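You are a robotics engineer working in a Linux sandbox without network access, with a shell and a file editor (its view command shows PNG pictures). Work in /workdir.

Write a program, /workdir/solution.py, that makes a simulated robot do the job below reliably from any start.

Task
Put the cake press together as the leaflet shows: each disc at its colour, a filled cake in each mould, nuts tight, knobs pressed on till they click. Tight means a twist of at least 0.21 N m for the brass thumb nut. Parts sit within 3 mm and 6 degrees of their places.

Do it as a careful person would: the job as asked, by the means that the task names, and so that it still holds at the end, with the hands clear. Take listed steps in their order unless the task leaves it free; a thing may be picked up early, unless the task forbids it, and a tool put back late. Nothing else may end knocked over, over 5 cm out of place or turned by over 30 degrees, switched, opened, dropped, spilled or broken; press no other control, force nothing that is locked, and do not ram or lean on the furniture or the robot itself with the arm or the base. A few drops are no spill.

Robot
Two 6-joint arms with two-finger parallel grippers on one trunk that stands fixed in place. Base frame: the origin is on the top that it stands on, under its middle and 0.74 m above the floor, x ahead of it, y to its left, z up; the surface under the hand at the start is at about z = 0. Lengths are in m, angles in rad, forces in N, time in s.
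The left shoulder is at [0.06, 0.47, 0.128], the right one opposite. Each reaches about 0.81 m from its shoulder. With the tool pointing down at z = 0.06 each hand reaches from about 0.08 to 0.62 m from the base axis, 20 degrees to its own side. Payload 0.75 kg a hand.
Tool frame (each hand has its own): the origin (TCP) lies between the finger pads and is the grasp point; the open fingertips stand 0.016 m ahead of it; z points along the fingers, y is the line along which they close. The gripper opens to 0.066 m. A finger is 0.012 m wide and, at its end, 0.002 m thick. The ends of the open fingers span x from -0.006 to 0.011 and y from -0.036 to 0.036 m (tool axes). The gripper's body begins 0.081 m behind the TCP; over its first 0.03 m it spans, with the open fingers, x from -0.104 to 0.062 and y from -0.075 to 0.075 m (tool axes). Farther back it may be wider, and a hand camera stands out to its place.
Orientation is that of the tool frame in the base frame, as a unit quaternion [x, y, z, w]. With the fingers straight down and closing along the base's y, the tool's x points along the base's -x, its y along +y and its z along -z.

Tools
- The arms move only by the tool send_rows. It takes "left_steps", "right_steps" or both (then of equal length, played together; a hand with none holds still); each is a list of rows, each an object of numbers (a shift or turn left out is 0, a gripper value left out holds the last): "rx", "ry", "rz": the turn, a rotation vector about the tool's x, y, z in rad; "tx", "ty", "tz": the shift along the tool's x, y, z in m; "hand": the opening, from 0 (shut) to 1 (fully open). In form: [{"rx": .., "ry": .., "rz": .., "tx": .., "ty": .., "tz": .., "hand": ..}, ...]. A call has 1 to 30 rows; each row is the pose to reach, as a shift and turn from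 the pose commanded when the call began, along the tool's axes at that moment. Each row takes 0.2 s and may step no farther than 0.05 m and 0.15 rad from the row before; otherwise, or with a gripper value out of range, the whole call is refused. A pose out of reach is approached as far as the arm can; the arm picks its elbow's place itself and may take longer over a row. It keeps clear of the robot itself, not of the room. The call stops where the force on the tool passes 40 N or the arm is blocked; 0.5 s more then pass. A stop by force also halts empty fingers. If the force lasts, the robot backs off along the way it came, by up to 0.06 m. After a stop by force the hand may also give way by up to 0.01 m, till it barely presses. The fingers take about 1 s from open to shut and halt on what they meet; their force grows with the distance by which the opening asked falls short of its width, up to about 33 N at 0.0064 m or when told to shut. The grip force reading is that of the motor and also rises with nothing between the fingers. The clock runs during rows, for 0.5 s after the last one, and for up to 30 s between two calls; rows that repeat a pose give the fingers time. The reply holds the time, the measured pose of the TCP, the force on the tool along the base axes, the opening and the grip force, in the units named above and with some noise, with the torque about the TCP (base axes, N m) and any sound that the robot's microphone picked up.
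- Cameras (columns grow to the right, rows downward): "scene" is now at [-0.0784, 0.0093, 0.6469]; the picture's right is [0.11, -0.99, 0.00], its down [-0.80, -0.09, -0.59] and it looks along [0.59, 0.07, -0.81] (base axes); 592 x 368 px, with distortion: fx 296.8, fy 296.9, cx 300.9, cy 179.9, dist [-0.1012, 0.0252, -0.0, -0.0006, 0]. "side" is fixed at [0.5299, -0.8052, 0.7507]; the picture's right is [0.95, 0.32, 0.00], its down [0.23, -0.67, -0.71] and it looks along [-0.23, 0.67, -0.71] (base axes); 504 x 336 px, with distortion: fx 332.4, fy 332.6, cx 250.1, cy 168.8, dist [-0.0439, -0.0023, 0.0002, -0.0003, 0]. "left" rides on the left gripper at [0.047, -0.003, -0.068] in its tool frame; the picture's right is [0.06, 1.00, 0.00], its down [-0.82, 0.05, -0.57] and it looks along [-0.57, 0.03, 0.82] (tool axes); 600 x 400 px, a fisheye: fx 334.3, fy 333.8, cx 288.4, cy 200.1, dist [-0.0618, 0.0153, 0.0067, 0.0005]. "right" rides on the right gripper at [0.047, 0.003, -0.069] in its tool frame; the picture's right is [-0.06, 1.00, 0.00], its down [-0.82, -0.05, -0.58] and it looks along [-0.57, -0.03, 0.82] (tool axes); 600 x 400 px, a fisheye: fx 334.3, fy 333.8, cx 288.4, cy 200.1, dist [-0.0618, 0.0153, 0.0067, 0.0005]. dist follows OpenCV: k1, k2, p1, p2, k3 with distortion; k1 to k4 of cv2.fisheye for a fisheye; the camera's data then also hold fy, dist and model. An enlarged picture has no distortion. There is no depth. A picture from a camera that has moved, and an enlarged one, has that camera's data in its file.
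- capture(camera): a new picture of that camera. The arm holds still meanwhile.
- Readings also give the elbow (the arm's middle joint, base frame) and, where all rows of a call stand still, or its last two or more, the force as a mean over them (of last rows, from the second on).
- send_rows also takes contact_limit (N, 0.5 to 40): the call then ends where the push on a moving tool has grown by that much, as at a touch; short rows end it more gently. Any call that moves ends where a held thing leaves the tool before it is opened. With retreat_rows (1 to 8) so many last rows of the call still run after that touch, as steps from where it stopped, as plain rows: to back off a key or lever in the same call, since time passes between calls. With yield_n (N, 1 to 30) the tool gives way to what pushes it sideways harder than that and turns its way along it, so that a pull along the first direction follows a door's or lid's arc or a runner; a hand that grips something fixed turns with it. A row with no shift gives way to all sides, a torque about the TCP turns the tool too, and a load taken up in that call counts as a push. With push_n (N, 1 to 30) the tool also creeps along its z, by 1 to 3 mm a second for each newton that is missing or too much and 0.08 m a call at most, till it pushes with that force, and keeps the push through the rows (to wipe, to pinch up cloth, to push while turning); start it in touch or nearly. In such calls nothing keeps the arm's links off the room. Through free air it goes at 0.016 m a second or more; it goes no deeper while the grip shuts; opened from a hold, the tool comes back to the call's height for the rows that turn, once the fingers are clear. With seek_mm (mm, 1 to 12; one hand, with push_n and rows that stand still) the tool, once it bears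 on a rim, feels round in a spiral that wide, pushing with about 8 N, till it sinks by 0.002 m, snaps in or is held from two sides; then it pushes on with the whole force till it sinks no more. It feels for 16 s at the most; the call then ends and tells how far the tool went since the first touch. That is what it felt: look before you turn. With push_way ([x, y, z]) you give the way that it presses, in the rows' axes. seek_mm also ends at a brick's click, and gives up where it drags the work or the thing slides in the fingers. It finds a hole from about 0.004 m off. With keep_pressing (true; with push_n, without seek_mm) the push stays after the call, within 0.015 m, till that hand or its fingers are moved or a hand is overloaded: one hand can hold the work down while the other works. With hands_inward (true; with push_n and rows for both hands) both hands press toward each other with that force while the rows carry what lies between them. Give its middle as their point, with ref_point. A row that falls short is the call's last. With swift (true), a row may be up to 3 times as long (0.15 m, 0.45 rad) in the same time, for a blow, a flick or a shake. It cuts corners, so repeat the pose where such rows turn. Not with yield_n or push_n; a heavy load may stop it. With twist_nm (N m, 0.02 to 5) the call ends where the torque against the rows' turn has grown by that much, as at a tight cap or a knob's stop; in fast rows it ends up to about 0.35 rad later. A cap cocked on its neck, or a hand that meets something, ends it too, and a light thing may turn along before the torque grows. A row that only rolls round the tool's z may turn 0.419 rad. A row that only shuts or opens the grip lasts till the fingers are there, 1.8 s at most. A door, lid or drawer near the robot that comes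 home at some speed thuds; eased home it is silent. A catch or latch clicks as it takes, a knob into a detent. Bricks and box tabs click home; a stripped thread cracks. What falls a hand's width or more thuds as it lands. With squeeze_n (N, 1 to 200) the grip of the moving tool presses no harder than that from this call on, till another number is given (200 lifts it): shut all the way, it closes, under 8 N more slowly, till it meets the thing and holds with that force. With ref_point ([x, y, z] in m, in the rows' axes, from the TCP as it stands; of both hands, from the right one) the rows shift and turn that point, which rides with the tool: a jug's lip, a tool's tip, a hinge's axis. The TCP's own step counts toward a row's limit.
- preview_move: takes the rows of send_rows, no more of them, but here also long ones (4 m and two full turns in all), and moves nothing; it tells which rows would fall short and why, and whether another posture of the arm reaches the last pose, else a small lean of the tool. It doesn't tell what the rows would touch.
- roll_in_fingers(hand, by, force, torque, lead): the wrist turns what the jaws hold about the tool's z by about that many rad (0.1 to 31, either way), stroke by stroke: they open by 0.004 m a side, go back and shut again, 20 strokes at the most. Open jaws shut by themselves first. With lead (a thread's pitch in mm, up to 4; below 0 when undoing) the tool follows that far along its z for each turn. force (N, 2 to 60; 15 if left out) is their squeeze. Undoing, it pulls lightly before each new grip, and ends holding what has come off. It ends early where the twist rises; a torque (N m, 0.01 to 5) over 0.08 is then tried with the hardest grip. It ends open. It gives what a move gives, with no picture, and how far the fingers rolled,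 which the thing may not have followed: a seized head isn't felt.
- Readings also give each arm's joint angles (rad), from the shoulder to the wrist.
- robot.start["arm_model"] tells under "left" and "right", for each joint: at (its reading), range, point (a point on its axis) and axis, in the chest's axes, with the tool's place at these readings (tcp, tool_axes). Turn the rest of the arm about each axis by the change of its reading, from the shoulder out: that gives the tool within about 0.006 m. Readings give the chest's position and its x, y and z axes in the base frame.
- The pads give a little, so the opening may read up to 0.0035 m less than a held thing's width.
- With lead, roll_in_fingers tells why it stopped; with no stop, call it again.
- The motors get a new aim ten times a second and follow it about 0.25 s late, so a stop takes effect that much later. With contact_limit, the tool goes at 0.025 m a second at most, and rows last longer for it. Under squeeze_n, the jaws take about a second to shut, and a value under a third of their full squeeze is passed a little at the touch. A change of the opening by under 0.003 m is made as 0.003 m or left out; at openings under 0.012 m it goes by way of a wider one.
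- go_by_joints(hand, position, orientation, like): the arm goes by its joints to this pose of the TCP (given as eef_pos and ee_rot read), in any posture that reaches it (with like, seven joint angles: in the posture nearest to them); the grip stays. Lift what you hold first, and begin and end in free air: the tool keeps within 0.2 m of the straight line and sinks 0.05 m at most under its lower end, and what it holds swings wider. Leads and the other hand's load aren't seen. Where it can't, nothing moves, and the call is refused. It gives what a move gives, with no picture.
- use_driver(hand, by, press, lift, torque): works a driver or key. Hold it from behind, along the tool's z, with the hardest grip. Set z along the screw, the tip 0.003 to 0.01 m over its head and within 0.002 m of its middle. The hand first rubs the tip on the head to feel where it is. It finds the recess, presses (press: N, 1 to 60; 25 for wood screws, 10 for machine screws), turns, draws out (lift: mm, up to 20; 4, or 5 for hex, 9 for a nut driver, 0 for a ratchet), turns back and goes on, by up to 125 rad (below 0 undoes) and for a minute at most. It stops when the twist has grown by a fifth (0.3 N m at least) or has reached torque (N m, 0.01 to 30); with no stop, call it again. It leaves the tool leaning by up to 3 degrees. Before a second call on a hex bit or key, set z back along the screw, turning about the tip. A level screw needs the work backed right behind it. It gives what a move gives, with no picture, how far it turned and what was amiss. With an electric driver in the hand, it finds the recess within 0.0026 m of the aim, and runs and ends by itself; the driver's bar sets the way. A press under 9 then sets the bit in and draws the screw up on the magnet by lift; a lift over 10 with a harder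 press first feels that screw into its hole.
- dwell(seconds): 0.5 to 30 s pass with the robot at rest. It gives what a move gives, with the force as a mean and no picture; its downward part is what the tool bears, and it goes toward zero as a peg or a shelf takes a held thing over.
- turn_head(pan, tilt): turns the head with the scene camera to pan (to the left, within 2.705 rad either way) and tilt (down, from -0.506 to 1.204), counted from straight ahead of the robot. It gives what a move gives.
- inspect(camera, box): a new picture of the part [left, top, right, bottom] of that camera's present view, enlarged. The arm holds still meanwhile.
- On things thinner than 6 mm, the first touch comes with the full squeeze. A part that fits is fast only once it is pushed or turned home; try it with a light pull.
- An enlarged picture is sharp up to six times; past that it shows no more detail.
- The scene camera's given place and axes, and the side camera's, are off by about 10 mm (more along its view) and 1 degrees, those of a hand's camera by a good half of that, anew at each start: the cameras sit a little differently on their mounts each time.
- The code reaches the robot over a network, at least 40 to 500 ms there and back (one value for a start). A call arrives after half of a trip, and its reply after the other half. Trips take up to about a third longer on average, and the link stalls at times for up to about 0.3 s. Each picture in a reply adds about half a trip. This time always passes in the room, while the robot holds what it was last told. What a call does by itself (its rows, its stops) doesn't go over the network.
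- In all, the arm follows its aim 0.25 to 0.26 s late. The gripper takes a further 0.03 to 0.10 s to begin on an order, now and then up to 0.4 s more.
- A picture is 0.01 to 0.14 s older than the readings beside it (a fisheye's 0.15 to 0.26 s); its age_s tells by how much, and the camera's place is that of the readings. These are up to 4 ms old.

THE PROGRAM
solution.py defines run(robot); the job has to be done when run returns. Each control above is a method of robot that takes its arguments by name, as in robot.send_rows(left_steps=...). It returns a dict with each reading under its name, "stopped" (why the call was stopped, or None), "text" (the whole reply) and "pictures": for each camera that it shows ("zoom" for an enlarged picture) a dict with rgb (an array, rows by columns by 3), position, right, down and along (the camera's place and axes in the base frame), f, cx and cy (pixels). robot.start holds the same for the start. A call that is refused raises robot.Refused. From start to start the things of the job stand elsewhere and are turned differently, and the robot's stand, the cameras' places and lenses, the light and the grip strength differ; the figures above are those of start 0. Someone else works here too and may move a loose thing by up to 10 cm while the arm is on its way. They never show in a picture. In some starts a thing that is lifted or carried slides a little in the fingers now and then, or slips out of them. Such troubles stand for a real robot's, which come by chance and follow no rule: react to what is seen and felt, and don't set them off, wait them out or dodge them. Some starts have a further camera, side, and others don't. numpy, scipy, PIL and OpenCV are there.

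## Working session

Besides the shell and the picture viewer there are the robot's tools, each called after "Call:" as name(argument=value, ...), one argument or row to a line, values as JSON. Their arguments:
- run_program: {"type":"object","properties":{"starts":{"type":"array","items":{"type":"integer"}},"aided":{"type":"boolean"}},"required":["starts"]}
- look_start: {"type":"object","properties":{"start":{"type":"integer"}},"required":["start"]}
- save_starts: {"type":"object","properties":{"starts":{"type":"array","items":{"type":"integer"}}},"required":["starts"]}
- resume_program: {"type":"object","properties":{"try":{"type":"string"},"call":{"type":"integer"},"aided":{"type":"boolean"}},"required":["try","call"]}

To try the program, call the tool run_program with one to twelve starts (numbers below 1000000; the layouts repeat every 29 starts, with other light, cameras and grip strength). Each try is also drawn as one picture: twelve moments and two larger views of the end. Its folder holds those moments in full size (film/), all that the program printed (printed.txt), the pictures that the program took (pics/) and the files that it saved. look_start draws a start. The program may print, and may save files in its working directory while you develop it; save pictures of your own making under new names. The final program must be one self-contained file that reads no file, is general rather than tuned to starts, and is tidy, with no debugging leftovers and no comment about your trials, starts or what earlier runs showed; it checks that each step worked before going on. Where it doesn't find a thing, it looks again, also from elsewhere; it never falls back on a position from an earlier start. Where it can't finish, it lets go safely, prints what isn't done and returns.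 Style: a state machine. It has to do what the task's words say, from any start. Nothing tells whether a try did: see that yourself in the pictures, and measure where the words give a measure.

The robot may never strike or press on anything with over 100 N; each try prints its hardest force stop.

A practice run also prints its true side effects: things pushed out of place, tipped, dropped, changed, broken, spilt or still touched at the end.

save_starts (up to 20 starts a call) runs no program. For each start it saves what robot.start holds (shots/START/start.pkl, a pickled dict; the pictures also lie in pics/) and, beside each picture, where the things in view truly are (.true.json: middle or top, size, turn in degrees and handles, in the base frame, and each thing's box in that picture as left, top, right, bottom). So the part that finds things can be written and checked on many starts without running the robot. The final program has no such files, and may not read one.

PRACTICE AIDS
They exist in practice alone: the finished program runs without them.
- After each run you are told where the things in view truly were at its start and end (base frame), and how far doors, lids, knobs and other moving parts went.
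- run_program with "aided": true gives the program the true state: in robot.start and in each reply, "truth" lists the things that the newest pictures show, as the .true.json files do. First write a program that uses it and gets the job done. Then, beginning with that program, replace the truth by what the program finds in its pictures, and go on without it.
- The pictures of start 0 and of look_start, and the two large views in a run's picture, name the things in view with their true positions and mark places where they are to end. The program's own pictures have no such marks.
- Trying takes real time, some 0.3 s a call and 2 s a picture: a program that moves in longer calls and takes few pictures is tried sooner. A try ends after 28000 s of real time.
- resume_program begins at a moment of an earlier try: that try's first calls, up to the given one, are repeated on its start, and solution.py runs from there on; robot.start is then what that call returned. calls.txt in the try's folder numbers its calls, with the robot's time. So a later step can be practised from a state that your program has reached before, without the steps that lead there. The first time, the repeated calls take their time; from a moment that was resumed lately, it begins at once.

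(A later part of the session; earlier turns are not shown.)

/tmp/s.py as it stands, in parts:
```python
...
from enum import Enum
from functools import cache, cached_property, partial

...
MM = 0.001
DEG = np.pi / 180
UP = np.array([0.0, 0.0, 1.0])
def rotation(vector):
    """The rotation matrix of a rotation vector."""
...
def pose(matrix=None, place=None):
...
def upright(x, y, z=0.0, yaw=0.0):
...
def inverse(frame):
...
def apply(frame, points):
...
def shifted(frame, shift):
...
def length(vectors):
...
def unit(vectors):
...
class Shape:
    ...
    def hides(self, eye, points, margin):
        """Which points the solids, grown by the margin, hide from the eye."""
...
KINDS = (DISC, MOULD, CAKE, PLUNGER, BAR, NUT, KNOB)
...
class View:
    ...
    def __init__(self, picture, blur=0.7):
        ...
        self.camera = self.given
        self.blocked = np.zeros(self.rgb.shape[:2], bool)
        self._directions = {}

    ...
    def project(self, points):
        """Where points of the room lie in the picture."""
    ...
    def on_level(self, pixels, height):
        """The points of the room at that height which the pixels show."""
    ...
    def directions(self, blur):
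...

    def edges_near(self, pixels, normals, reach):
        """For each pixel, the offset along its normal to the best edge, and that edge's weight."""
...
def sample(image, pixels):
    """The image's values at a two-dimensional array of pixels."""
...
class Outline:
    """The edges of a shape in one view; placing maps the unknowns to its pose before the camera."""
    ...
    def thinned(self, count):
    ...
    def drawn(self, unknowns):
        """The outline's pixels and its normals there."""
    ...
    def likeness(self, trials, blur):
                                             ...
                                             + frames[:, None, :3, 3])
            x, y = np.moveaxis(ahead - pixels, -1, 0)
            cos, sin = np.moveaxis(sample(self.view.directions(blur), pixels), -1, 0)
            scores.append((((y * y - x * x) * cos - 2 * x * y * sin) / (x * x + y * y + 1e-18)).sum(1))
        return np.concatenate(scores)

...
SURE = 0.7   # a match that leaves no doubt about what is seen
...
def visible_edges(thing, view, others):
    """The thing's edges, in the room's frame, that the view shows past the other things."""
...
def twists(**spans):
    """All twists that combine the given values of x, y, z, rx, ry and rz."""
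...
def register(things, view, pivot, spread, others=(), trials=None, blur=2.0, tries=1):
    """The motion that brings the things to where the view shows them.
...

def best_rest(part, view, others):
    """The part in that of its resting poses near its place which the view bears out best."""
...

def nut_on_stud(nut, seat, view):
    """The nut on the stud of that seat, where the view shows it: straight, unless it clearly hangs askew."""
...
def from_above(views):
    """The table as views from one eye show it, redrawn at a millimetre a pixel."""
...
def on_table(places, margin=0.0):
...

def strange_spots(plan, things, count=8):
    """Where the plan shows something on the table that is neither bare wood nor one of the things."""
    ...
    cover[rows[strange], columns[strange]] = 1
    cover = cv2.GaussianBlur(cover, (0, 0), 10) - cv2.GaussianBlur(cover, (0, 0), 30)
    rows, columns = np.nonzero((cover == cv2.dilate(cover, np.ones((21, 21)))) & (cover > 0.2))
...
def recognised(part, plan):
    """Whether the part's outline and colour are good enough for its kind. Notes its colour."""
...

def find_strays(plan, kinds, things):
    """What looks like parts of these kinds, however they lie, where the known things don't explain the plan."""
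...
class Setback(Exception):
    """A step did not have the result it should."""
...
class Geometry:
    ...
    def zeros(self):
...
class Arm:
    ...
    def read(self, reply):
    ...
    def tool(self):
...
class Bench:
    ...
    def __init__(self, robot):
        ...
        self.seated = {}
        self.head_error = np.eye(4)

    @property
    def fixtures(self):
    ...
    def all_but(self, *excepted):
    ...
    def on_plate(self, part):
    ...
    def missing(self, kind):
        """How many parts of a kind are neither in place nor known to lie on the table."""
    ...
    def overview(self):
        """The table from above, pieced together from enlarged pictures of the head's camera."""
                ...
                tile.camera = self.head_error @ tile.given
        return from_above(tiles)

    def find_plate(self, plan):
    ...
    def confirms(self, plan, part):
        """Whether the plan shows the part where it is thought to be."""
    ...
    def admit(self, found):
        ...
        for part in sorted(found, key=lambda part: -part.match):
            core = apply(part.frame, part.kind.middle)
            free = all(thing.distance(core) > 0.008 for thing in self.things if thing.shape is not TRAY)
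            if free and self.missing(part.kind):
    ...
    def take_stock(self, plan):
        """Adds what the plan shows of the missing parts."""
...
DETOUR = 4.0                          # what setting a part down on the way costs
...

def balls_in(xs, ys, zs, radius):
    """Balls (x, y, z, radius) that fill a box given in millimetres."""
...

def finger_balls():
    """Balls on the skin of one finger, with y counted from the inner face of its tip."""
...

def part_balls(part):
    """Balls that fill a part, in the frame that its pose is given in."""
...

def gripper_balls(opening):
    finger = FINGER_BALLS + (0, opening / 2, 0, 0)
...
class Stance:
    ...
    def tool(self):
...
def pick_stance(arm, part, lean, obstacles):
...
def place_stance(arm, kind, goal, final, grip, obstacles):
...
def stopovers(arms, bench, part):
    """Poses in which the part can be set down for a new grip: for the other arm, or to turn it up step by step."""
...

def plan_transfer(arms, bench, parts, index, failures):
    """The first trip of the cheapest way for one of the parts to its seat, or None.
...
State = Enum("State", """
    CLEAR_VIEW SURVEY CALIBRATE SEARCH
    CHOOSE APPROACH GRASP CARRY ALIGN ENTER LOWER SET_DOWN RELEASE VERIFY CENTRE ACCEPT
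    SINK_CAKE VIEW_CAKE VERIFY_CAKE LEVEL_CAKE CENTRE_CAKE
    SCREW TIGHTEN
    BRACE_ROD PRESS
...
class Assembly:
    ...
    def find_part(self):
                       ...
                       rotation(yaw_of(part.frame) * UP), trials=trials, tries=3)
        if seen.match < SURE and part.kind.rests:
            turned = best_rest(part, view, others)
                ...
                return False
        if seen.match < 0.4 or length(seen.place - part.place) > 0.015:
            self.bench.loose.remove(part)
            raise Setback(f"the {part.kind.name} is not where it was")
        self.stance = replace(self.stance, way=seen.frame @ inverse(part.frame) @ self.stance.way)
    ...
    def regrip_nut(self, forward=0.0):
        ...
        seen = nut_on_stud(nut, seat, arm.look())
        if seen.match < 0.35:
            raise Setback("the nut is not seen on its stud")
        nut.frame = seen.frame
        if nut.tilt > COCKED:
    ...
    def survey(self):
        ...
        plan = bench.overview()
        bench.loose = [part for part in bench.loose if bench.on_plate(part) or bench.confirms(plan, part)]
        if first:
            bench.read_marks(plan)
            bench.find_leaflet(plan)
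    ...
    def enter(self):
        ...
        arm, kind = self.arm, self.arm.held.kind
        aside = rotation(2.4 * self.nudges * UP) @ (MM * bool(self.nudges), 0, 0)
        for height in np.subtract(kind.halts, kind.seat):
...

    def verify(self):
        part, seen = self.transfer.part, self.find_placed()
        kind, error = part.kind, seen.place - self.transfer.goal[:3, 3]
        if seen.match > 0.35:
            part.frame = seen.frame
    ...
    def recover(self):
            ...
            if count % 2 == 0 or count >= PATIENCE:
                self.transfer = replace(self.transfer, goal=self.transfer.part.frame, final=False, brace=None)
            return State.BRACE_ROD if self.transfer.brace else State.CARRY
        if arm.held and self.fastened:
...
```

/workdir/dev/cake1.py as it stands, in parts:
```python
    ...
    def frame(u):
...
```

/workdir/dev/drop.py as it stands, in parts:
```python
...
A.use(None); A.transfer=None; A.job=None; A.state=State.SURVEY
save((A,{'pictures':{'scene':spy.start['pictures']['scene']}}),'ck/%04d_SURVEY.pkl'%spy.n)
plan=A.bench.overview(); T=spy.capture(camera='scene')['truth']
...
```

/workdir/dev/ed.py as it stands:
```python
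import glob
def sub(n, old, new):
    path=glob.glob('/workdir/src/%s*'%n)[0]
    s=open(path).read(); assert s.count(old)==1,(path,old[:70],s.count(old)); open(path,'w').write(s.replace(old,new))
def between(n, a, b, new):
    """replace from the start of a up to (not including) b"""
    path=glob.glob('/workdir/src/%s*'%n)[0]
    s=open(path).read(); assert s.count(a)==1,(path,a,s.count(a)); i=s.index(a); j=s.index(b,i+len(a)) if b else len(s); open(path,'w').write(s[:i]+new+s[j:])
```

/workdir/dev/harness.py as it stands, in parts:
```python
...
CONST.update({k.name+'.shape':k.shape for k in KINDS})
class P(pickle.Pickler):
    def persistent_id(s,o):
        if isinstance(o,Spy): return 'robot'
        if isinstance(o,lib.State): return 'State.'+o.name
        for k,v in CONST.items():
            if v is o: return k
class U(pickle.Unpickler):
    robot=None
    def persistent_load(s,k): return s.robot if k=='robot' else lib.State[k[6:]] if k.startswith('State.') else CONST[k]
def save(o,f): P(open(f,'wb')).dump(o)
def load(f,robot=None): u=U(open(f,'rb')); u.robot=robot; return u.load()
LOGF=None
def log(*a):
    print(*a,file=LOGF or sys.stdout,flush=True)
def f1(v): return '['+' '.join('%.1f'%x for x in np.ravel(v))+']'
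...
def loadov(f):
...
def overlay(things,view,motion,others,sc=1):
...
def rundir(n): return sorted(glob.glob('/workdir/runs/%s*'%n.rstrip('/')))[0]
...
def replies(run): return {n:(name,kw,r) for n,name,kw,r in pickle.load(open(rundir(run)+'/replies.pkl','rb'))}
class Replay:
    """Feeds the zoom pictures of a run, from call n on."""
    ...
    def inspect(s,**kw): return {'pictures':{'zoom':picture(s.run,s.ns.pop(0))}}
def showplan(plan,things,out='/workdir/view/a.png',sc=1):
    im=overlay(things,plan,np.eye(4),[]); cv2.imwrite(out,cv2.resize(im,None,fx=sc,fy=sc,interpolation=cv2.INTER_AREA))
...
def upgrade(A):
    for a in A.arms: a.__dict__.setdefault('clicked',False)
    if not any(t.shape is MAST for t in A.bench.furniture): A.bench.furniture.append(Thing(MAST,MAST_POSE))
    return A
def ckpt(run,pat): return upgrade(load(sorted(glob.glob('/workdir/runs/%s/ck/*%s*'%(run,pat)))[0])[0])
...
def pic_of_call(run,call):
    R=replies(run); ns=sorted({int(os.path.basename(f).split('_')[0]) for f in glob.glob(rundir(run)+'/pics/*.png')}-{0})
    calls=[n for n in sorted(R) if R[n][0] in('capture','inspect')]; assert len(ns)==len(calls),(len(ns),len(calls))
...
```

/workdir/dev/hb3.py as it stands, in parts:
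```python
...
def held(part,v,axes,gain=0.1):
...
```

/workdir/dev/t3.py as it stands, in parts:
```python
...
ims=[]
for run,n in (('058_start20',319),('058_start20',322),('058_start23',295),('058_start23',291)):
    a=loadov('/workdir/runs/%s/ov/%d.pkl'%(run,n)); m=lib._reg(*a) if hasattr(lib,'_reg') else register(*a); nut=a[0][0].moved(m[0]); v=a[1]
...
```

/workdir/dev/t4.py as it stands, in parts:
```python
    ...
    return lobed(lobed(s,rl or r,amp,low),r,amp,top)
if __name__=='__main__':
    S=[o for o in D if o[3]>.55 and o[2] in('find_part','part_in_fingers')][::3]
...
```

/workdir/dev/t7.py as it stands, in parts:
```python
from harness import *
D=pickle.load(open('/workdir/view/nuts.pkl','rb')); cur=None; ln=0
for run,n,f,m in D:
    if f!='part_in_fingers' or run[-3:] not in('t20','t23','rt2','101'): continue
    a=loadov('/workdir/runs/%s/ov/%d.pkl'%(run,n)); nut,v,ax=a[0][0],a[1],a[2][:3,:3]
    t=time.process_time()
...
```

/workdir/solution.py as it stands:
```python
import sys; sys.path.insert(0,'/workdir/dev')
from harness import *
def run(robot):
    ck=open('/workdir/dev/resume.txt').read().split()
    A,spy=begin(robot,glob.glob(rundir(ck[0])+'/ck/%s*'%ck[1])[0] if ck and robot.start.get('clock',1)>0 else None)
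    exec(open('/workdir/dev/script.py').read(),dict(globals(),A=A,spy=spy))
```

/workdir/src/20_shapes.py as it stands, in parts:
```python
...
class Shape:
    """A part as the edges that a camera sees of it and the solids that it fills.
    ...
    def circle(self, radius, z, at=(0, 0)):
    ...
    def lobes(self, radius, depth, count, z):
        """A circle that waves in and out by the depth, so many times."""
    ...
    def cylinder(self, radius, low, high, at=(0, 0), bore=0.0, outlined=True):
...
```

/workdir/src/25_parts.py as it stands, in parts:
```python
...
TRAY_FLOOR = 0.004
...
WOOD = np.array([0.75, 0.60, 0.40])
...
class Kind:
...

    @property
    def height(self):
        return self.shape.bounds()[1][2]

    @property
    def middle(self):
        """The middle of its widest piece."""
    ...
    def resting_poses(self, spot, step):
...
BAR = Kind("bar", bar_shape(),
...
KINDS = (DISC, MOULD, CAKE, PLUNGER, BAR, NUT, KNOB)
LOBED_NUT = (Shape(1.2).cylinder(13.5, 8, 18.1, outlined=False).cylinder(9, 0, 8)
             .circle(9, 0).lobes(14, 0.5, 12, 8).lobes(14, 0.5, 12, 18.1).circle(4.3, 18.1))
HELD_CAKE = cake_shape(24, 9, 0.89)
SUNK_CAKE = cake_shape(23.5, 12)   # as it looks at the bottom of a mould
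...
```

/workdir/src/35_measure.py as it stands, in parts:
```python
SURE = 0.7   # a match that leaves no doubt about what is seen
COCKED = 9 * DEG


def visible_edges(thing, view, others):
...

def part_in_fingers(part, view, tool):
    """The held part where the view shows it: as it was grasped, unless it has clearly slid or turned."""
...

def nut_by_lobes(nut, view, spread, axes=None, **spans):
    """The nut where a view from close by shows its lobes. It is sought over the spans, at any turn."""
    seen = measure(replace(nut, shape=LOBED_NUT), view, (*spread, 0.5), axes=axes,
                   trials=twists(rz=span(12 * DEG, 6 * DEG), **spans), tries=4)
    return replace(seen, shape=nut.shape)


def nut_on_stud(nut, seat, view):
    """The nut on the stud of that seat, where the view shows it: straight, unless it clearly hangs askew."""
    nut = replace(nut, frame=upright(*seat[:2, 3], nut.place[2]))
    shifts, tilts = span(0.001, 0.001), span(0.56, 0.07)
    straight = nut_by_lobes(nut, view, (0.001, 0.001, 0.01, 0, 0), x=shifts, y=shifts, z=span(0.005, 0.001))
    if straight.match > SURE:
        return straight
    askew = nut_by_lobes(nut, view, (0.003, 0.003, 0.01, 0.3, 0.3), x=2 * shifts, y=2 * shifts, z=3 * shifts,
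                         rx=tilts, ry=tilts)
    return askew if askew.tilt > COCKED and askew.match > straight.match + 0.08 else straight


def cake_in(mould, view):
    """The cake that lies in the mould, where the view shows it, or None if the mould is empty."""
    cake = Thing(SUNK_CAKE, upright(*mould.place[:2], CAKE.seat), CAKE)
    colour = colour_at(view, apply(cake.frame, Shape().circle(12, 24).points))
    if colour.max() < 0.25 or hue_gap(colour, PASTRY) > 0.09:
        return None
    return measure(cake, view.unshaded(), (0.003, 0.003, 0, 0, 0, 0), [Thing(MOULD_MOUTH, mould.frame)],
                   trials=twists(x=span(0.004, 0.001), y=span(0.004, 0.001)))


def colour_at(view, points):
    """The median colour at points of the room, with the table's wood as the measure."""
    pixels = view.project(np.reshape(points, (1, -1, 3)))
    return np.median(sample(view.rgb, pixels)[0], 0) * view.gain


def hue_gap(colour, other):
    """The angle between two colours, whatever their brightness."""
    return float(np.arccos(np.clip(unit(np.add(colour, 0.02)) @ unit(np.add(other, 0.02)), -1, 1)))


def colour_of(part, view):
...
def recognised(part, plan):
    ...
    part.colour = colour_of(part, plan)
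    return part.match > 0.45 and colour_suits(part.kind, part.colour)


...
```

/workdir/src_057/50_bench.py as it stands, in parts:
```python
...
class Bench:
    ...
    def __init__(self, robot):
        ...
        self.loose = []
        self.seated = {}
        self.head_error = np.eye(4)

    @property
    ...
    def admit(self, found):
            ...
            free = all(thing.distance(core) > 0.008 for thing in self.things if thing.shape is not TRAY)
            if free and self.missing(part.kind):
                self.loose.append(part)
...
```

```bash
cd /workdir/dev; cat > t8.py <<'E'
from harness import *
D=pickle.load(open('/workdir/view/nuts.pkl','rb'))
def shape(r,low,collar=True):
    s=Shape(1.2).cylinder(r-.5,low,18.1,outlined=False).lobes(r,.5,12,18.1).circle(4.3,18.1)
    return s.lobes(r,.5,12,low) if low<17 else s
P=[]
for run,n,f,m in D:
    if f!='part_in_fingers' or (run=='058_start20' and n>320) or (run=='058_start23' and n>296): continue
    a=loadov('/workdir/runs/%s/ov/%d.pkl'%(run,n)); nut,v,ax=a[0][0],a[1],a[2][:3,:3]
    P.append((nut_by_lobes(nut,v,(.003,.0005,0,0,0),ax,x=span(.002,.0005)),v,ax,nut))
print(len(P))
def ev(*p):
    sh=shape(*p); o=[]
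    for s,v,ax,nut in P:
        e=measure(replace(s,shape=sh),v,(.003,.0005,0,0,0,.3),axes=ax)
        f=measure(replace(s,shape=sh),v,(.005,.0005,.02,.01,.3,.3),axes=ax)
        o.append((e.match,(ax.T@(e.place-nut.place))[0]*1e3,f.match,*(ax.T@(f.place-e.place))[::2]*1e3,np.arcsin(ax[:,0]@f.frame[:3,2])/DEG))
    o=np.array(o); print(p,'fixed m %.3f±%.2f x %.1f±%.1f | free m %.3f±%.2f foot x %.1f±%.1f z %.1f±%.1f tilt %.1f±%.1f'%tuple(np.c_[o.mean(0),o.std(0)].ravel()))
for low in (5,5.5,6,6.5,7,8,17): ev(14,low)
for r in (14.2,14.4):
  for low in (6,7,17): ev(r,low)
ims=[overlay([replace(s,shape=shape(14,6))],v,np.eye(4),[],3)[300:560,600:1040] for s,v,_,_ in P[::7][:9]]
cv2.imwrite('/workdir/view/a.png',np.vstack([np.hstack(ims[i:i+3]) for i in (0,3,6)]))
E
python t8.py
```

```text
70
(14, 5) fixed m 0.766±0.07 x -0.3±0.3 | free m 0.795±0.05 foot x -0.4±0.6 z 0.3±0.6 tilt 1.3±3.3
(14, 5.5) fixed m 0.790±0.07 x -0.3±0.3 | free m 0.812±0.05 foot x -0.0±0.6 z -0.0±0.6 tilt 0.8±3.4
(14, 6) fixed m 0.790±0.07 x -0.3±0.3 | free m 0.825±0.06 foot x 0.3±0.6 z -0.4±0.6 tilt 0.3±3.5
(14, 6.5) fixed m 0.775±0.07 x -0.3±0.3 | free m 0.835±0.06 foot x 0.7±0.6 z -0.7±0.6 tilt -0.3±3.6
(14, 7) fixed m 0.787±0.06 x -0.3±0.3 | free m 0.843±0.06 foot x 1.1±0.7 z -1.2±0.7 tilt -0.9±3.7
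(14, 8) fixed m 0.781±0.08 x -0.3±0.3 | free m 0.844±0.06 foot x 1.5±1.1 z -1.5±1.1 tilt -1.3±3.9
(14, 17) fixed m 0.843±0.06 x -0.3±0.3 | free m 0.852±0.06 foot x 0.6±0.4 z -0.6±0.5 tilt -0.0±3.8
(14.2, 6) fixed m 0.772±0.10 x -0.3±0.4 | free m 0.824±0.06 foot x -0.2±0.6 z 0.5±0.6 tilt 0.0±3.5
(14.2, 7) fixed m 0.750±0.10 x -0.2±0.4 | free m 0.845±0.06 foot x 0.6±0.6 z -0.3±0.7 tilt -1.1±3.7
(14.2, 17) fixed m 0.792±0.12 x -0.3±0.4 | free m 0.851±0.06 foot x 0.1±0.5 z 0.2±0.5 tilt -0.3±3.8
(14.4, 6) fixed m 0.598±0.11 x -0.4±0.4 | free m 0.823±0.06 foot x -0.5±0.6 z 1.4±0.6 tilt -0.2±3.6
(14.4, 7) fixed m 0.646±0.10 x -0.2±0.4 | free m 0.840±0.06 foot x 0.1±0.5 z 0.6±0.8 tilt -1.3±3.8
(14.4, 17) fixed m 0.592±0.10 x -0.2±0.4 | free m 0.841±0.06 foot x -0.5±0.5 z 1.1±0.6 tilt -0.5±3.9
```

View /workdir/view/a.png

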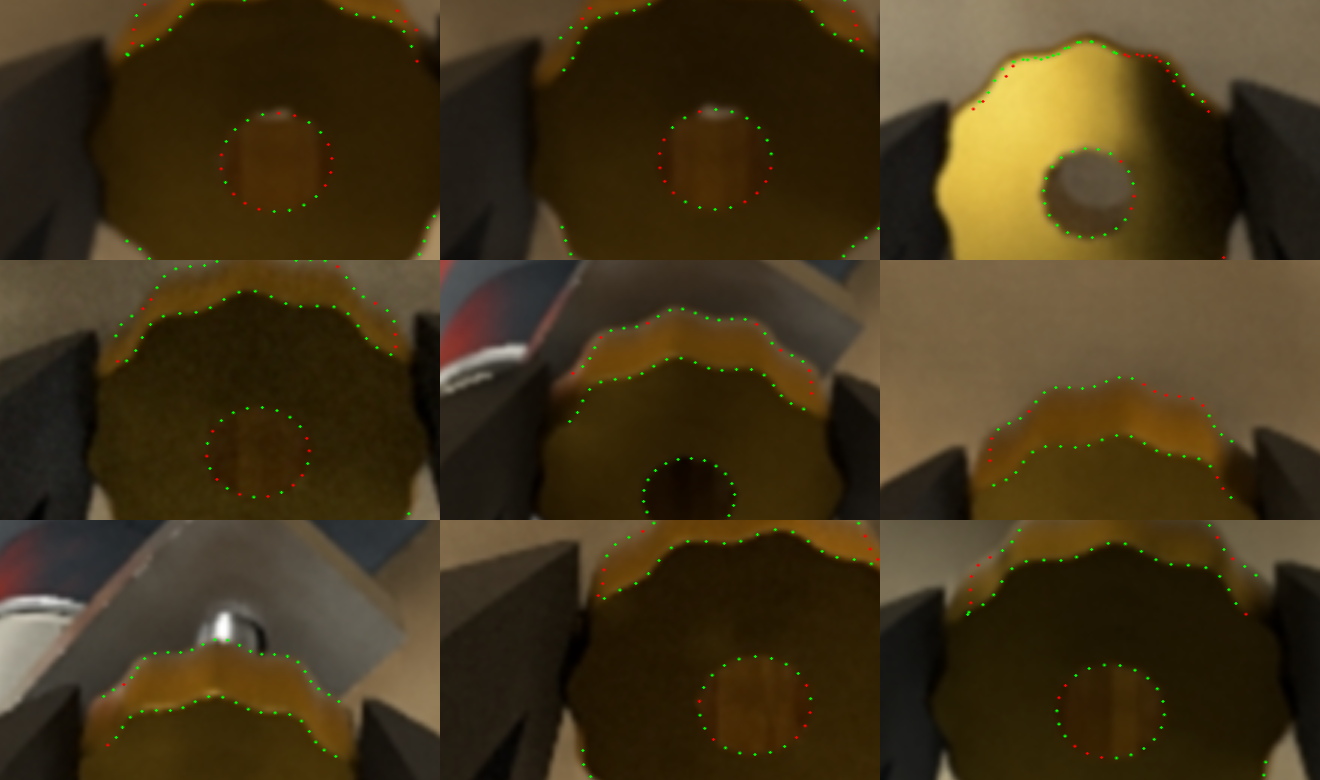

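```bash
cd /workdir/dev; cat > e6.py <<'E'
from ed import *
between('25','LOBED_NUT =','HELD_CAKE','''LOBED_NUT = (Shape(1.2).cylinder(13.6, 6, 18.1, outlined=False).cylinder(9, 0, 6).circle(4.3, 0).circle(9, 0)
             .lobes(14.1, 0.5, 12, 6).lobes(14.1, 0.5, 12, 18.1).circle(4.3, 18.1))
''')
sub('30','''        self.blocked = np.zeros(self.rgb.shape[:2], bool)
''','''        self.blocked = np.zeros(self.rgb.shape[:2], bool)   # covered by the robot
        self.changed = np.zeros(self.rgb.shape[:2], bool)   # not as at the start, for no known reason
''')
between('35','def best_rest','def nut_on_stud','''def nut_by_lobes(nut, view, spread, axes=None, **spans):
    """The nut where a view from close by shows its lobes. It is sought over the spans, at any turn."""
    seen = measure(replace(nut, shape=LOBED_NUT), view, (*spread, 0.5), axes=axes,
                   trials=twists(rz=span(12 * DEG, 6 * DEG), **spans), tries=4)
    return replace(seen, shape=nut.shape)


def best_of(sights):
    return max(sights, key=lambda seen: seen.match)


def sharpened(part, view):
    """The measured part; a nut is measured once more, by its lobes."""
    if part.kind is not NUT:
        return part
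    return best_of([part, nut_by_lobes(part, view, (0.0005, 0.0005, 0.0005, 0, 0), part.frame[:3, :3])])


def best_rest(part, view, others):
    """The part in that of its resting poses on a flat floor near its place which the view bears out best."""
    x, y, _ = part.centre
    floor = max((z for z in (TRAY_FLOOR, BAR.height, DISC.seat) for other in others
                 if other.distance([x, y, z - MM]) < 0), default=0)
    shifts, sights = span(0.012, 0.002), []
    for frame in part.kind.resting_poses((x, y, floor), 20):
        guess = replace(part, frame=frame)
        trials = twists(x=shifts, y=shifts, rz=span(7 * DEG * guess.on_side, 7 * DEG))
        motion, match, _ = register([guess], view, upright(x, y), (0.01, 0.01, 0, 0, 0, 0.3 * guess.on_side),
                                    others, trials, blur=2.5, tries=1 if guess.on_side else 3)
        sights.append(replace(guess.moved(motion), match=match))
    return best_of(sights)


def best_slant(part, view, others):
    """The part at whatever slant the view bears out best, as when it leans on something."""
    kind, centre = part.kind, part.centre
    shifts = twists(x=span(0.014, 0.002), y=span(0.014, 0.002))[:, :3] @ view.camera[:3, :3].T
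    offsets = view.project(centre + shifts) - view.project(centre)
    blur, guesses = max(2, round(length(offsets[1] - offsets[0]) / 2)), []
    for index, height in enumerate(np.linspace(1, -1, 400)):
        turn = rotation(GOLDEN_ANGLE * index * UP) @ rotation([np.arccos(height), 0, 0])
        guess = replace(part, frame=pose(turn, centre - turn @ kind.middle))
        edges = visible_edges(guess, view, ())
        outline = Outline(view, edges[:, :3], edges[:, 3:], inverse).thinned(100)
        if len(edges):
            pixels, normals = outline.drawn(view.camera)
            scores = view.agreement(pixels + offsets[:, None], normals, blur).mean(1)
            guesses.append(replace(guess, frame=shifted(guess.frame, shifts[scores.argmax()]), match=scores.max()))
    sights = []
    for guess in sorted(guesses, key=lambda guess: -guess.match)[:12]:
        motion, match, _ = register([guess], view, pose(guess.frame[:3, :3], guess.centre),
                                    (0.006, 0.006, 0.006, 0.15, 0.15, 0), others, blur=blur)
        sights.append(replace(guess.moved(motion), match=match))
    return best_of(sights)


def best_pose(part, view, others):
    """The part as the view shows it: at rest on a flat floor, unless it clearly leans on something near it."""
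    resting = sharpened(best_rest(part, view, others), view)
    reach = max(part.kind.height, part.kind.width)
    if resting.match > 0.8 or all(other.distance(part.centre) > reach for other in others):
        return resting
    leaning = sharpened(best_slant(part, view, others), view)
    return leaning if leaning.match > resting.match + 0.12 else resting


def part_in_fingers(part, view, tool):
    """The held part where the view shows it: as it was grasped, unless it has clearly slid or turned."""
    kind, axes = part.kind, tool[:3, :3]
    if kind is CAKE:
        return measure(part, view, (0.003, 0, 0, 0, 0, 0), axes=axes, trials=twists(x=span(0.004, 0.0005)))
    if kind is NUT:
        side = unit(np.cross(axes[:, 1], part.frame[:3, 2]))
        axes = np.c_[side, np.cross(part.frame[:3, 2], side), part.frame[:3, 2]]
        sights = [nut_by_lobes(part, view, (0.003, 0.0005, 0, 0, 0), axes, x=span(0.002, 0.0005)),
                  nut_by_lobes(part, view, (0.005, 0.0005, 0.01, 0.01, 0.3), axes,
                               x=span(0.008, 0.001), z=span(0.006, 0.002), ry=span(0.42, 0.07))]
    else:
        yaw = 0.02 * (kind is BAR)
        slides = twists(x=span(0.005, 0.0005), z=np.arange(-0.002, max(kind.height - kind.hold, 0.0145), MM))
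        slides[:, 0] -= slides[:, 2] * axes[2, 0]
        sights = [measure(part, view, (0.003, 0.001 * (kind is BAR), 0, 0, 0, yaw), axes=axes),
                  *(measure(part, view, (0.005, 0.0005, 0.02, 0.005, 0.1, yaw), axes=axes, trials=trials, tries=3)
                    for trials in (None, slides))]
    return reduce(lambda best, seen: seen if seen.match > best.match + 0.1 else best, sights)


''')
sub('00','cached_property, partial','cached_property, partial, reduce')
sub('35','''COCKED = 9 * DEG
''','''COCKED = 9 * DEG
GOLDEN_ANGLE = 2.39996   # steps of this turn spread evenly round a circle
''')
sub('70','rotation(2.4 * self.nudges','rotation(GOLDEN_ANGLE * self.nudges')
sub('25','''    @property
    def tilt(self):''','''    @property
    def centre(self):
        return apply(self.frame, self.kind.middle)

    @property
    def tilt(self):''')
sub('30','''    def edges_near(self''','''    def agreement(self, pixels, normals, blur):
        """How well the picture's edges near the pixels run across the normals."""
        x, y = np.moveaxis(normals, -1, 0)
        cos, sin = np.moveaxis(sample(self.directions(blur), pixels), -1, 0)
        return ((x * x - y * y) * cos + 2 * x * y * sin) / (x * x + y * y + 1e-18)

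    def edges_near(self''')
between('30','            x, y = np.moveaxis(ahead - pixels','        return np.concatenate(scores)','''            scores.append(self.view.agreement(pixels, (ahead - pixels)[..., ::-1] * (1, -1), blur).sum(1))
''')
between('35','def strange_spots','    cover = cv2.GaussianBlur(cover','''def unexplained(plan, mask, things):
    """What of a mask lies on the table and is not covered by one of the things."""
    rows, columns = np.nonzero(mask & ~plan.blocked)
    points = plan.on_level(np.c_[columns, rows], 0)
    free = on_table(points + (0.02, 0, 0), 0.04)
    for thing in things:
        back = inverse(thing.frame)
        free[free] = ~thing.shape.hides(apply(back, plan.camera[:3, 3]), apply(back, points[free]), 0.004)
    mask = np.zeros_like(mask)
    mask[rows[free], columns[free]] = True
    return mask


def strange_spots(plan, things, count=8):
    """Where the plan shows something on the table that is neither bare wood nor one of the things."""
    not_wood = unit(plan.rgb * plan.gain + 0.02) @ unit(WOOD + 0.02) < np.cos(0.09)
    cover = np.float32(unexplained(plan, not_wood, things) | not_wood & plan.changed)
''')
between('35','def find_strays',None,'''def set_on(part, eye, things):
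    """The part, moved along the line of sight till it touches the table or one of the things."""
    sight = part.centre - eye
    shifts = np.arange(-0.03, 0.06, MM)[:, None] * sight / sight[2]
    points = part_balls(part)[:, :3] + shifts[:, None]
    gaps = np.min([points[..., 2], *(thing.distance(points) + 0.002 for thing in things)], (0, 2))
    return replace(part, frame=shifted(part.frame, shifts[np.minimum(gaps, -MM).argmax()]))


def find_strays(plan, kinds, things):
    """What looks like parts of these kinds, however they lie, where the known things don't explain the plan."""
    parts = [best_pose(Thing(kind.shape, pose(place=spot - kind.middle), kind), plan, things)
             for spot in strange_spots(plan, things) for kind in kinds]
    return [set_on(part, plan.camera[:3, 3], things) for part in parts if recognised(part, plan)]
''')
s=open('/workdir/src/60_plan.py').read()
a=s[s.index('def balls_in'):s.index('def finger_balls')]; b=s[s.index('def part_balls'):s.index('def gripper_balls')]
sub('60',a,''); sub('60',b,''); open('/workdir/src/25_parts.py','a').write('\n\n'+a+b.rstrip()+'\n')
sub('50','''        return from_above(tiles)
''','''        plan = from_above(tiles)
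        levels = np.log(plan.rgb * plan.gain + 0.05)
        if self.first_levels is None:
            self.first_levels = levels
        plan.changed = unexplained(plan, length(levels - self.first_levels) > 0.6, self.seated.values())
        return plan
''')
sub('50','''        self.head_error = np.eye(4)
''','''        self.head_error = np.eye(4)
        self.first_levels = None   # the first overview, to tell what has changed since
''')
sub('50','''            core = apply(part.frame, part.kind.middle)
            free = all(thing.distance(core) > 0.008''','''            free = all(thing.distance(part.centre) > 0.008''')
between('70','        if seen.match < SURE and part.kind.rests:','        if seen.match < 0.4 or','''        seen = sharpened(seen, view)
        if seen.match < SURE and part.kind.rests:
            turned = best_pose(part, view, others)
            if turned.match > max(seen.match + 0.08, 0.5) and (turned.frame[:3, 2] @ part.frame[:3, 2] < 0.98
                                                               or abs(turned.centre[2] - part.centre[2]) > 0.003):
                part.frame = turned.frame
                return False
''')
E
python e6.py; python build.py /tmp/s.py; cat ../src/10_geometry.py | sed -n 5,65p
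```

```text
2353 lines
MM = 0.001
DEG = np.pi / 180
UP = np.array([0.0, 0.0, 1.0])


def rotation(vector):
    """The rotation matrix of a rotation vector."""
    return cv2.Rodrigues(np.asarray(vector, float))[0]


def rotation_vector(matrix):
    return Rotation.from_matrix(matrix).as_rotvec()


def pose(matrix=None, place=None):
    result = np.eye(4)
    if matrix is not None:
        result[:3, :3] = matrix
    if place is not None:
        result[:3, 3] = place
    return result


def upright(x, y, z=0.0, yaw=0.0):
    return pose(rotation([0, 0, yaw]), [x, y, z])


def inverse(frame):
    return pose(frame[:3, :3].T, -frame[:3, :3].T @ frame[:3, 3])


def apply(frame, points):
    return np.asarray(points, float) @ frame[:3, :3].T + frame[:3, 3]


def shifted(frame, shift):
    return pose(frame[:3, :3], frame[:3, 3] + shift)


def nudged(frame, twist):
    """The frame shifted by twist[:3] and turned about its own origin by twist[3:]."""
    return pose(rotation(twist[3:]) @ frame[:3, :3], frame[:3, 3] + twist[:3])


def difference(frame, reference):
    """The twist that nudges the reference into the frame."""
    turn = rotation_vector(frame[:3, :3] @ reference[:3, :3].T)
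    return np.r_[frame[:3, 3] - reference[:3, 3], turn]


def length(vectors):
    return np.linalg.norm(vectors, axis=-1)


def unit(vectors):
    vectors = np.asarray(vectors, float)
    return vectors / np.maximum(length(vectors)[..., None], 1e-12)


def yaw_of(frame):
    return float(np.arctan2(frame[1, 0], frame[0, 0]))
```

```bash
cd /workdir/dev; cat > e7.py <<'E'
from ed import *
sub('70','''        if seen.match < 0.35:
            raise Setback("the nut is not seen on its stud")
''','''        if seen.match < 0.45:
            nut.match = 0
            raise Setback("the nut is not seen on its stud")
''')
sub('70','''        bench.loose = [part for part in bench.loose if bench.on_plate(part) or bench.confirms(plan, part)]
''','''        bench.loose = [part for part in bench.loose
                       if (part.match and bench.on_plate(part)) or bench.confirms(plan, part)]
''')
sub('70','''    def verify(self):
        part, seen''','''    def verify(self):
        if self.job[0] is NUT and self.transfer.final and not self.fastened:
            return State.SCREW
        part, seen''')
sub('70','''                self.bench.loose.remove(part)
                raise Setback(f"the {kind.name} is not where it was put")''','''                part.match = 0
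                raise Setback(f"the {kind.name} is not where it was put")''')
sub('70','''            if kind is NUT:
                return State.SCREW
''','')
sub('70','''        return max(sights, key=lambda seen: seen.match)
''','''        return best_of(sights)
''')
sub('70','''                self.transfer = replace(self.transfer, goal=self.transfer.part.frame, final=False, brace=None)
''','''                goal = resting_place(self.arms, arm, self.bench, self.transfer.part)
                self.transfer = replace(self.transfer, goal=goal, final=False, brace=None)
''')
sub('60','''def plan_transfer(''','''def resting_place(arms, arm, bench, part):
    """Where the arm can best put down the part that it holds: where it was taken from, or at a free spot."""
    def cost(frame):
        stance = place_stance(arm, part.kind, frame, False, inverse(arm.held.frame), bench.things)
        return stance.cost + DETOUR * (frame is not part.frame) if stance else np.inf

    if part.kind in (CAKE, BAR):
        return part.frame
    frames = [part.frame] * (not bench.on_plate(part)) + stopovers(arms, bench, part)
    return min(frames, key=cost, default=part.frame)


def plan_transfer(''')
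E
python e7.py; python build.py /tmp/s.py
python - <<'E'
s=open('harness.py').read()
s=s.replace("    for a in A.arms: a.__dict__.setdefault('clicked',False)\n","    for a in A.arms: a.__dict__.setdefault('clicked',False)\n    A.bench.__dict__.setdefault('first_levels',None)\n")
s=s.replace("        if isinstance(o,lib.State): return 'State.'+o.name\n","""        if isinstance(o,lib.State): return 'State.'+o.name
        if isinstance(o,np.ndarray) and o.ndim==3 and o.shape[0]>800 and o.min()<0:
            f=LEVELS.get(id(o))
            if not f: f=LEVELS[id(o)]='/workdir/view/levels_%d.npy'%time.time_ns(); np.save(f,o.astype(np.float16))
            return f
""")
s=s.replace("    def persistent_load(s,k): return ","""    def persistent_load(s,k):
        if k.endswith('.npy'):
            if k not in LEVELS: LEVELS[k]=np.load(k).astype(np.float32); LEVELS[id(LEVELS[k])]=k
            return LEVELS[k]
        return """)
s=s.replace("class P(pickle","LEVELS={}\nclass P(pickle")
open('harness.py','w').write(s)
E
cat > t9.py <<'E'
"""t9.py RUN CALL: redo the survey at that call offline"""
from harness import *
def survey(run,call,verbose=True):
    R=replies(run); calls=[n for n in sorted(R) if R[n][0] in('capture','inspect')]
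    ns=sorted({int(os.path.basename(f).split('_')[0]) for f in glob.glob(rundir(run)+'/pics/*.png')}-{0})
    A=ckpt(run,'%04d_SURVEY'%call); b=A.bench
    if b.first_levels is None: b.robot=Replay(run,0); b.overview()
    b.robot=Replay(run,ns[[c>call for c in calls].index(True)]-1); plan=b.overview()
    b.loose=[p for p in b.loose if (p.match and b.on_plate(p)) or b.confirms(plan,p)]
    return A,plan,R
if __name__=='__main__':
    A,plan,R=survey(sys.argv[1],int(sys.argv[2])); b=A.bench; old=list(b.loose)
    print([(k.name,b.missing(k)) for k in KINDS if b.missing(k)],f1(strange_spots(plan,b.things)[:,:2]*1e3))
    t=time.process_time(); b.take_stock(plan); print('cpu',time.process_time()-t)
    new=[p for p in b.loose if p not in old]
    for p in new: print(p.kind.name,f1(apply(p.frame,p.kind.height/2*UP)*1e3),'tilt %.0f m %.2f'%(p.tilt/DEG,p.match))
    im=overlay(new or [b.plate],plan,np.eye(4),b.things); im2=im.copy(); im2[plan.changed]=(255,0,255)
    c=plan.project((new or [b.plate])[0].place).astype(int); cut=lambda i:cv2.resize(i[max(c[1]-150,0):c[1]+150,max(c[0]-150,0):c[0]+150],None,fx=2,fy=2)
    cv2.imwrite('/workdir/view/a.png',np.hstack([cut(im),cut(im2)]))
E
python t9.py 058_start27 513
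```

```text
2368 lines
[('plunger', 1)] [380.3 -116.4 445.4 -436.1 298.7 -478.8 372.5 -457.5 501.7 87.6 294.8 -76.6 503.7 -17.3]
cpu 11.657737826999998
```

View /workdir/view/a.png

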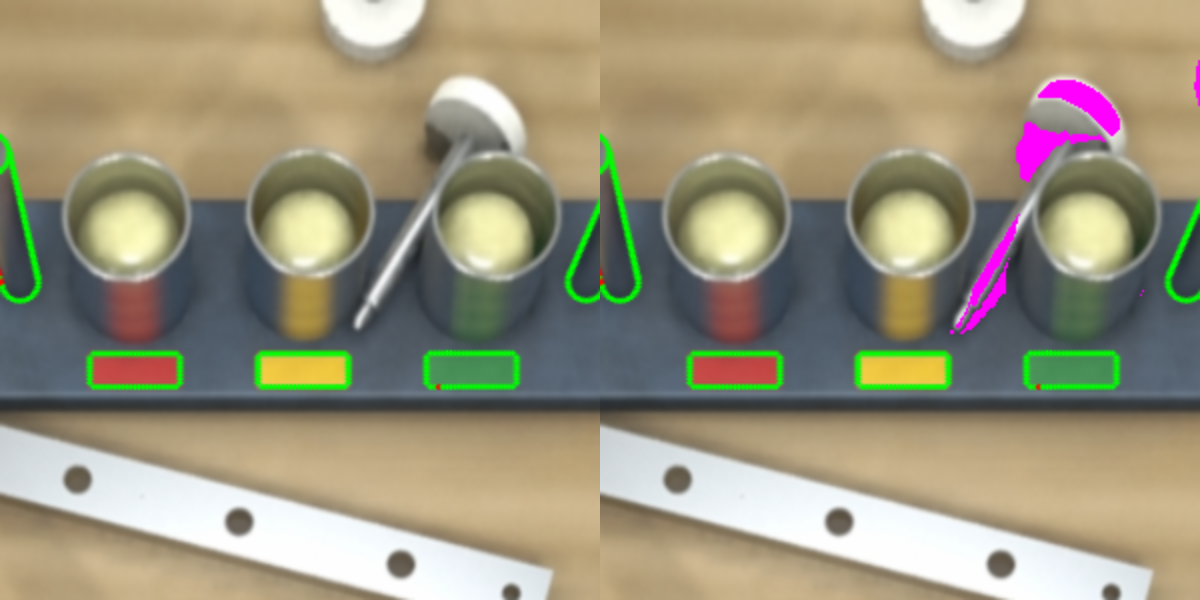

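```bash
cd /workdir/dev; cat > t10.py <<'E'
from t9 import *
A,plan,R=survey(sys.argv[1],int(sys.argv[2])); b=A.bench
for kind in filter(b.missing,KINDS):
  for spot in strange_spots(plan,b.things):
    p=Thing(kind.shape, pose(place=spot - kind.middle), kind); print(kind.name,f1(spot[:2]*1e3),end=' ')
    for f in (best_rest,best_slant):
        s=f(p,plan,b.things); c=colour_of(s,plan); s2=set_on(s,plan.camera[:3,3],b.things)
        print('| m%.2f t%.0f'%(s.match,s.tilt/DEG),f1(apply(s2.frame,kind.height/2*UP)*1e3),np.round(c,2),colour_suits(kind,c),end=' ')
    print()
E
python t10.py 058_start27 513; python - <<'E'
from harness import *
R=replies('058_start27')
print([t for n in range(514,523) for t in R[n][2].get('truth') or [] if 'plunger' in t['name'] and t['tilt']>5][0])
E
```

```text
plunger [380.3 -116.4] | m0.56 t102 [316.1 -87.7 28.4] [0.74 0.68 0.59] True | m0.80 t94 [321.0 -89.8 22.5] [0.62 0.57 0.48] False 
plunger [445.4 -436.1] | m0.23 t102 [479.5 -476.4 15.4] [0.49 0.46 0.39] False | m0.45 t122 [452.2 -423.6 41.0] [0.49 0.46 0.39] False 
plunger [298.7 -478.8] | m0.27 t102 [355.4 -492.5 18.4] [0.49 0.46 0.38] False | m0.38 t134 [256.4 -475.3 40.8] [0.49 0.47 0.4 ] False 
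plunger [372.5 -457.5] | m0.26 t102 [340.3 -495.4 24.4] [0.53 0.5  0.41] False | m0.18 t132 [340.8 -454.5 38.5] [0.5  0.47 0.41] False 
plunger [501.7 87.6] | m0.37 t102 [504.6 49.3 14.4] [0.79 0.71 0.6 ] True | m0.54 t92 [494.7 49.6 23.4] [0.72 0.57 0.42] False 
plunger [294.8 -76.6] | m0.44 t102 [259.2 -111.5 39.4] [0.44 0.41 0.38] False | m0.60 t103 [249.3 -106.5 57.7] [0.29 0.29 0.29] False 
plunger [503.7 -17.3] | m0.30 t102 [508.9 -56.7 14.4] [0.77 0.62 0.43] False | m0.50 t46 [526.9 -31.3 57.2] [0.64 0.51 0.35] False 
{'name': 'plunger', 'centre': [0.323, -0.09, 0.024], 'size': [0.051, 0.051, 0.114], 'yaw': 62.0, 'tilt': 92, 'foot_top_z': [-0.013, 0.06]}
```

```bash
cd /workdir/dev; cat > e8.py <<'E'
from ed import *
sub('35','''    return part.match > 0.45 and colour_suits(part.kind, part.colour)
''','''    shades = (1, 0.6) if part.on_side else (1,)
    return part.match > 0.45 and any(colour_suits(part.kind, part.colour / shade) for shade in shades)
''')
sub('35','leaning.match > resting.match + 0.12 else','leaning.match > max(resting.match + 0.12, 0.6) else')
sub('50','''        self.seated = {}
''','''        self.seated = {}
        self.ghosts = []   # what looked like parts, but was not there at a closer look
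''')
sub('50','''            if free and self.missing(part.kind):''','''            haunted = any(ghost.kind is part.kind and length(ghost.centre - part.centre) < 0.02
                          and part.match < SURE for ghost in self.ghosts)
            if free and not haunted and self.missing(part.kind):''')
sub('70','''            self.bench.loose.remove(part)
            raise Setback(f"the {part.kind.name} is not where it was")''','''            self.bench.loose.remove(part)
            self.bench.ghosts.append(part)
            raise Setback(f"the {part.kind.name} is not where it was")''')
E
python e8.py; sed -i "s/A.bench.__dict__.setdefault('first_levels',None)/A.bench.__dict__.setdefault('first_levels',None); A.bench.__dict__.setdefault('ghosts',[])/" harness.py
cat > t11.py <<'E'
from t9 import *
A,plan,R=survey('058_start27',513); b=A.bench; old=list(b.loose); b.take_stock(plan); p=[p for p in b.loose if p not in old][0]
save(A,'/workdir/view/A27.pkl')
t=time.process_time(); T=plan_transfer(A.arms,b,[p],0,Counter()); print(T and (T.lean/DEG,T.cost),time.process_time()-t)
for hold,width in ((.06,.0119),(.035,.0119),(.025,.0119),(.09,.0119),(.002,.0512)):
    object.__setattr__(PLUNGER,'hold',hold); object.__setattr__(PLUNGER,'width',width)
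    print(hold,[(a.hand[0],round(l/DEG),round(s.cost,1)) for a in A.arms for l in ALL_LEANS for s in [pick_stance(a,p,l,b.all_but(p))] if s])
E
python t11.py
```

```text
None 33.45853544
0.06 []
0.035 []
0.025 [('r', -130, np.float64(11.9)), ('r', -120, np.float64(12.7))]
0.09 []
0.002 [('r', -140, np.float64(6.8)), ('r', -130, np.float64(4.9)), ('r', -120, np.float64(3.3)), ('r', -110, np.float64(2.5)), ('r', -100, np.float64(5.1)), ('r', -90, np.float64(4.2)), ('r', -80, np.float64(4.3)), ('r', 80, np.float64(5.4)), ('r', 90, np.float64(2.7)), ('r', 100, np.float64(8.3)), ('r', 110, np.float64(4.4)), ('r', 120, np.float64(3.7)), ('r', 130, np.float64(5.3)), ('r', 140, np.float64(7.4)), ('r', 150, np.float64(9.8))]
```

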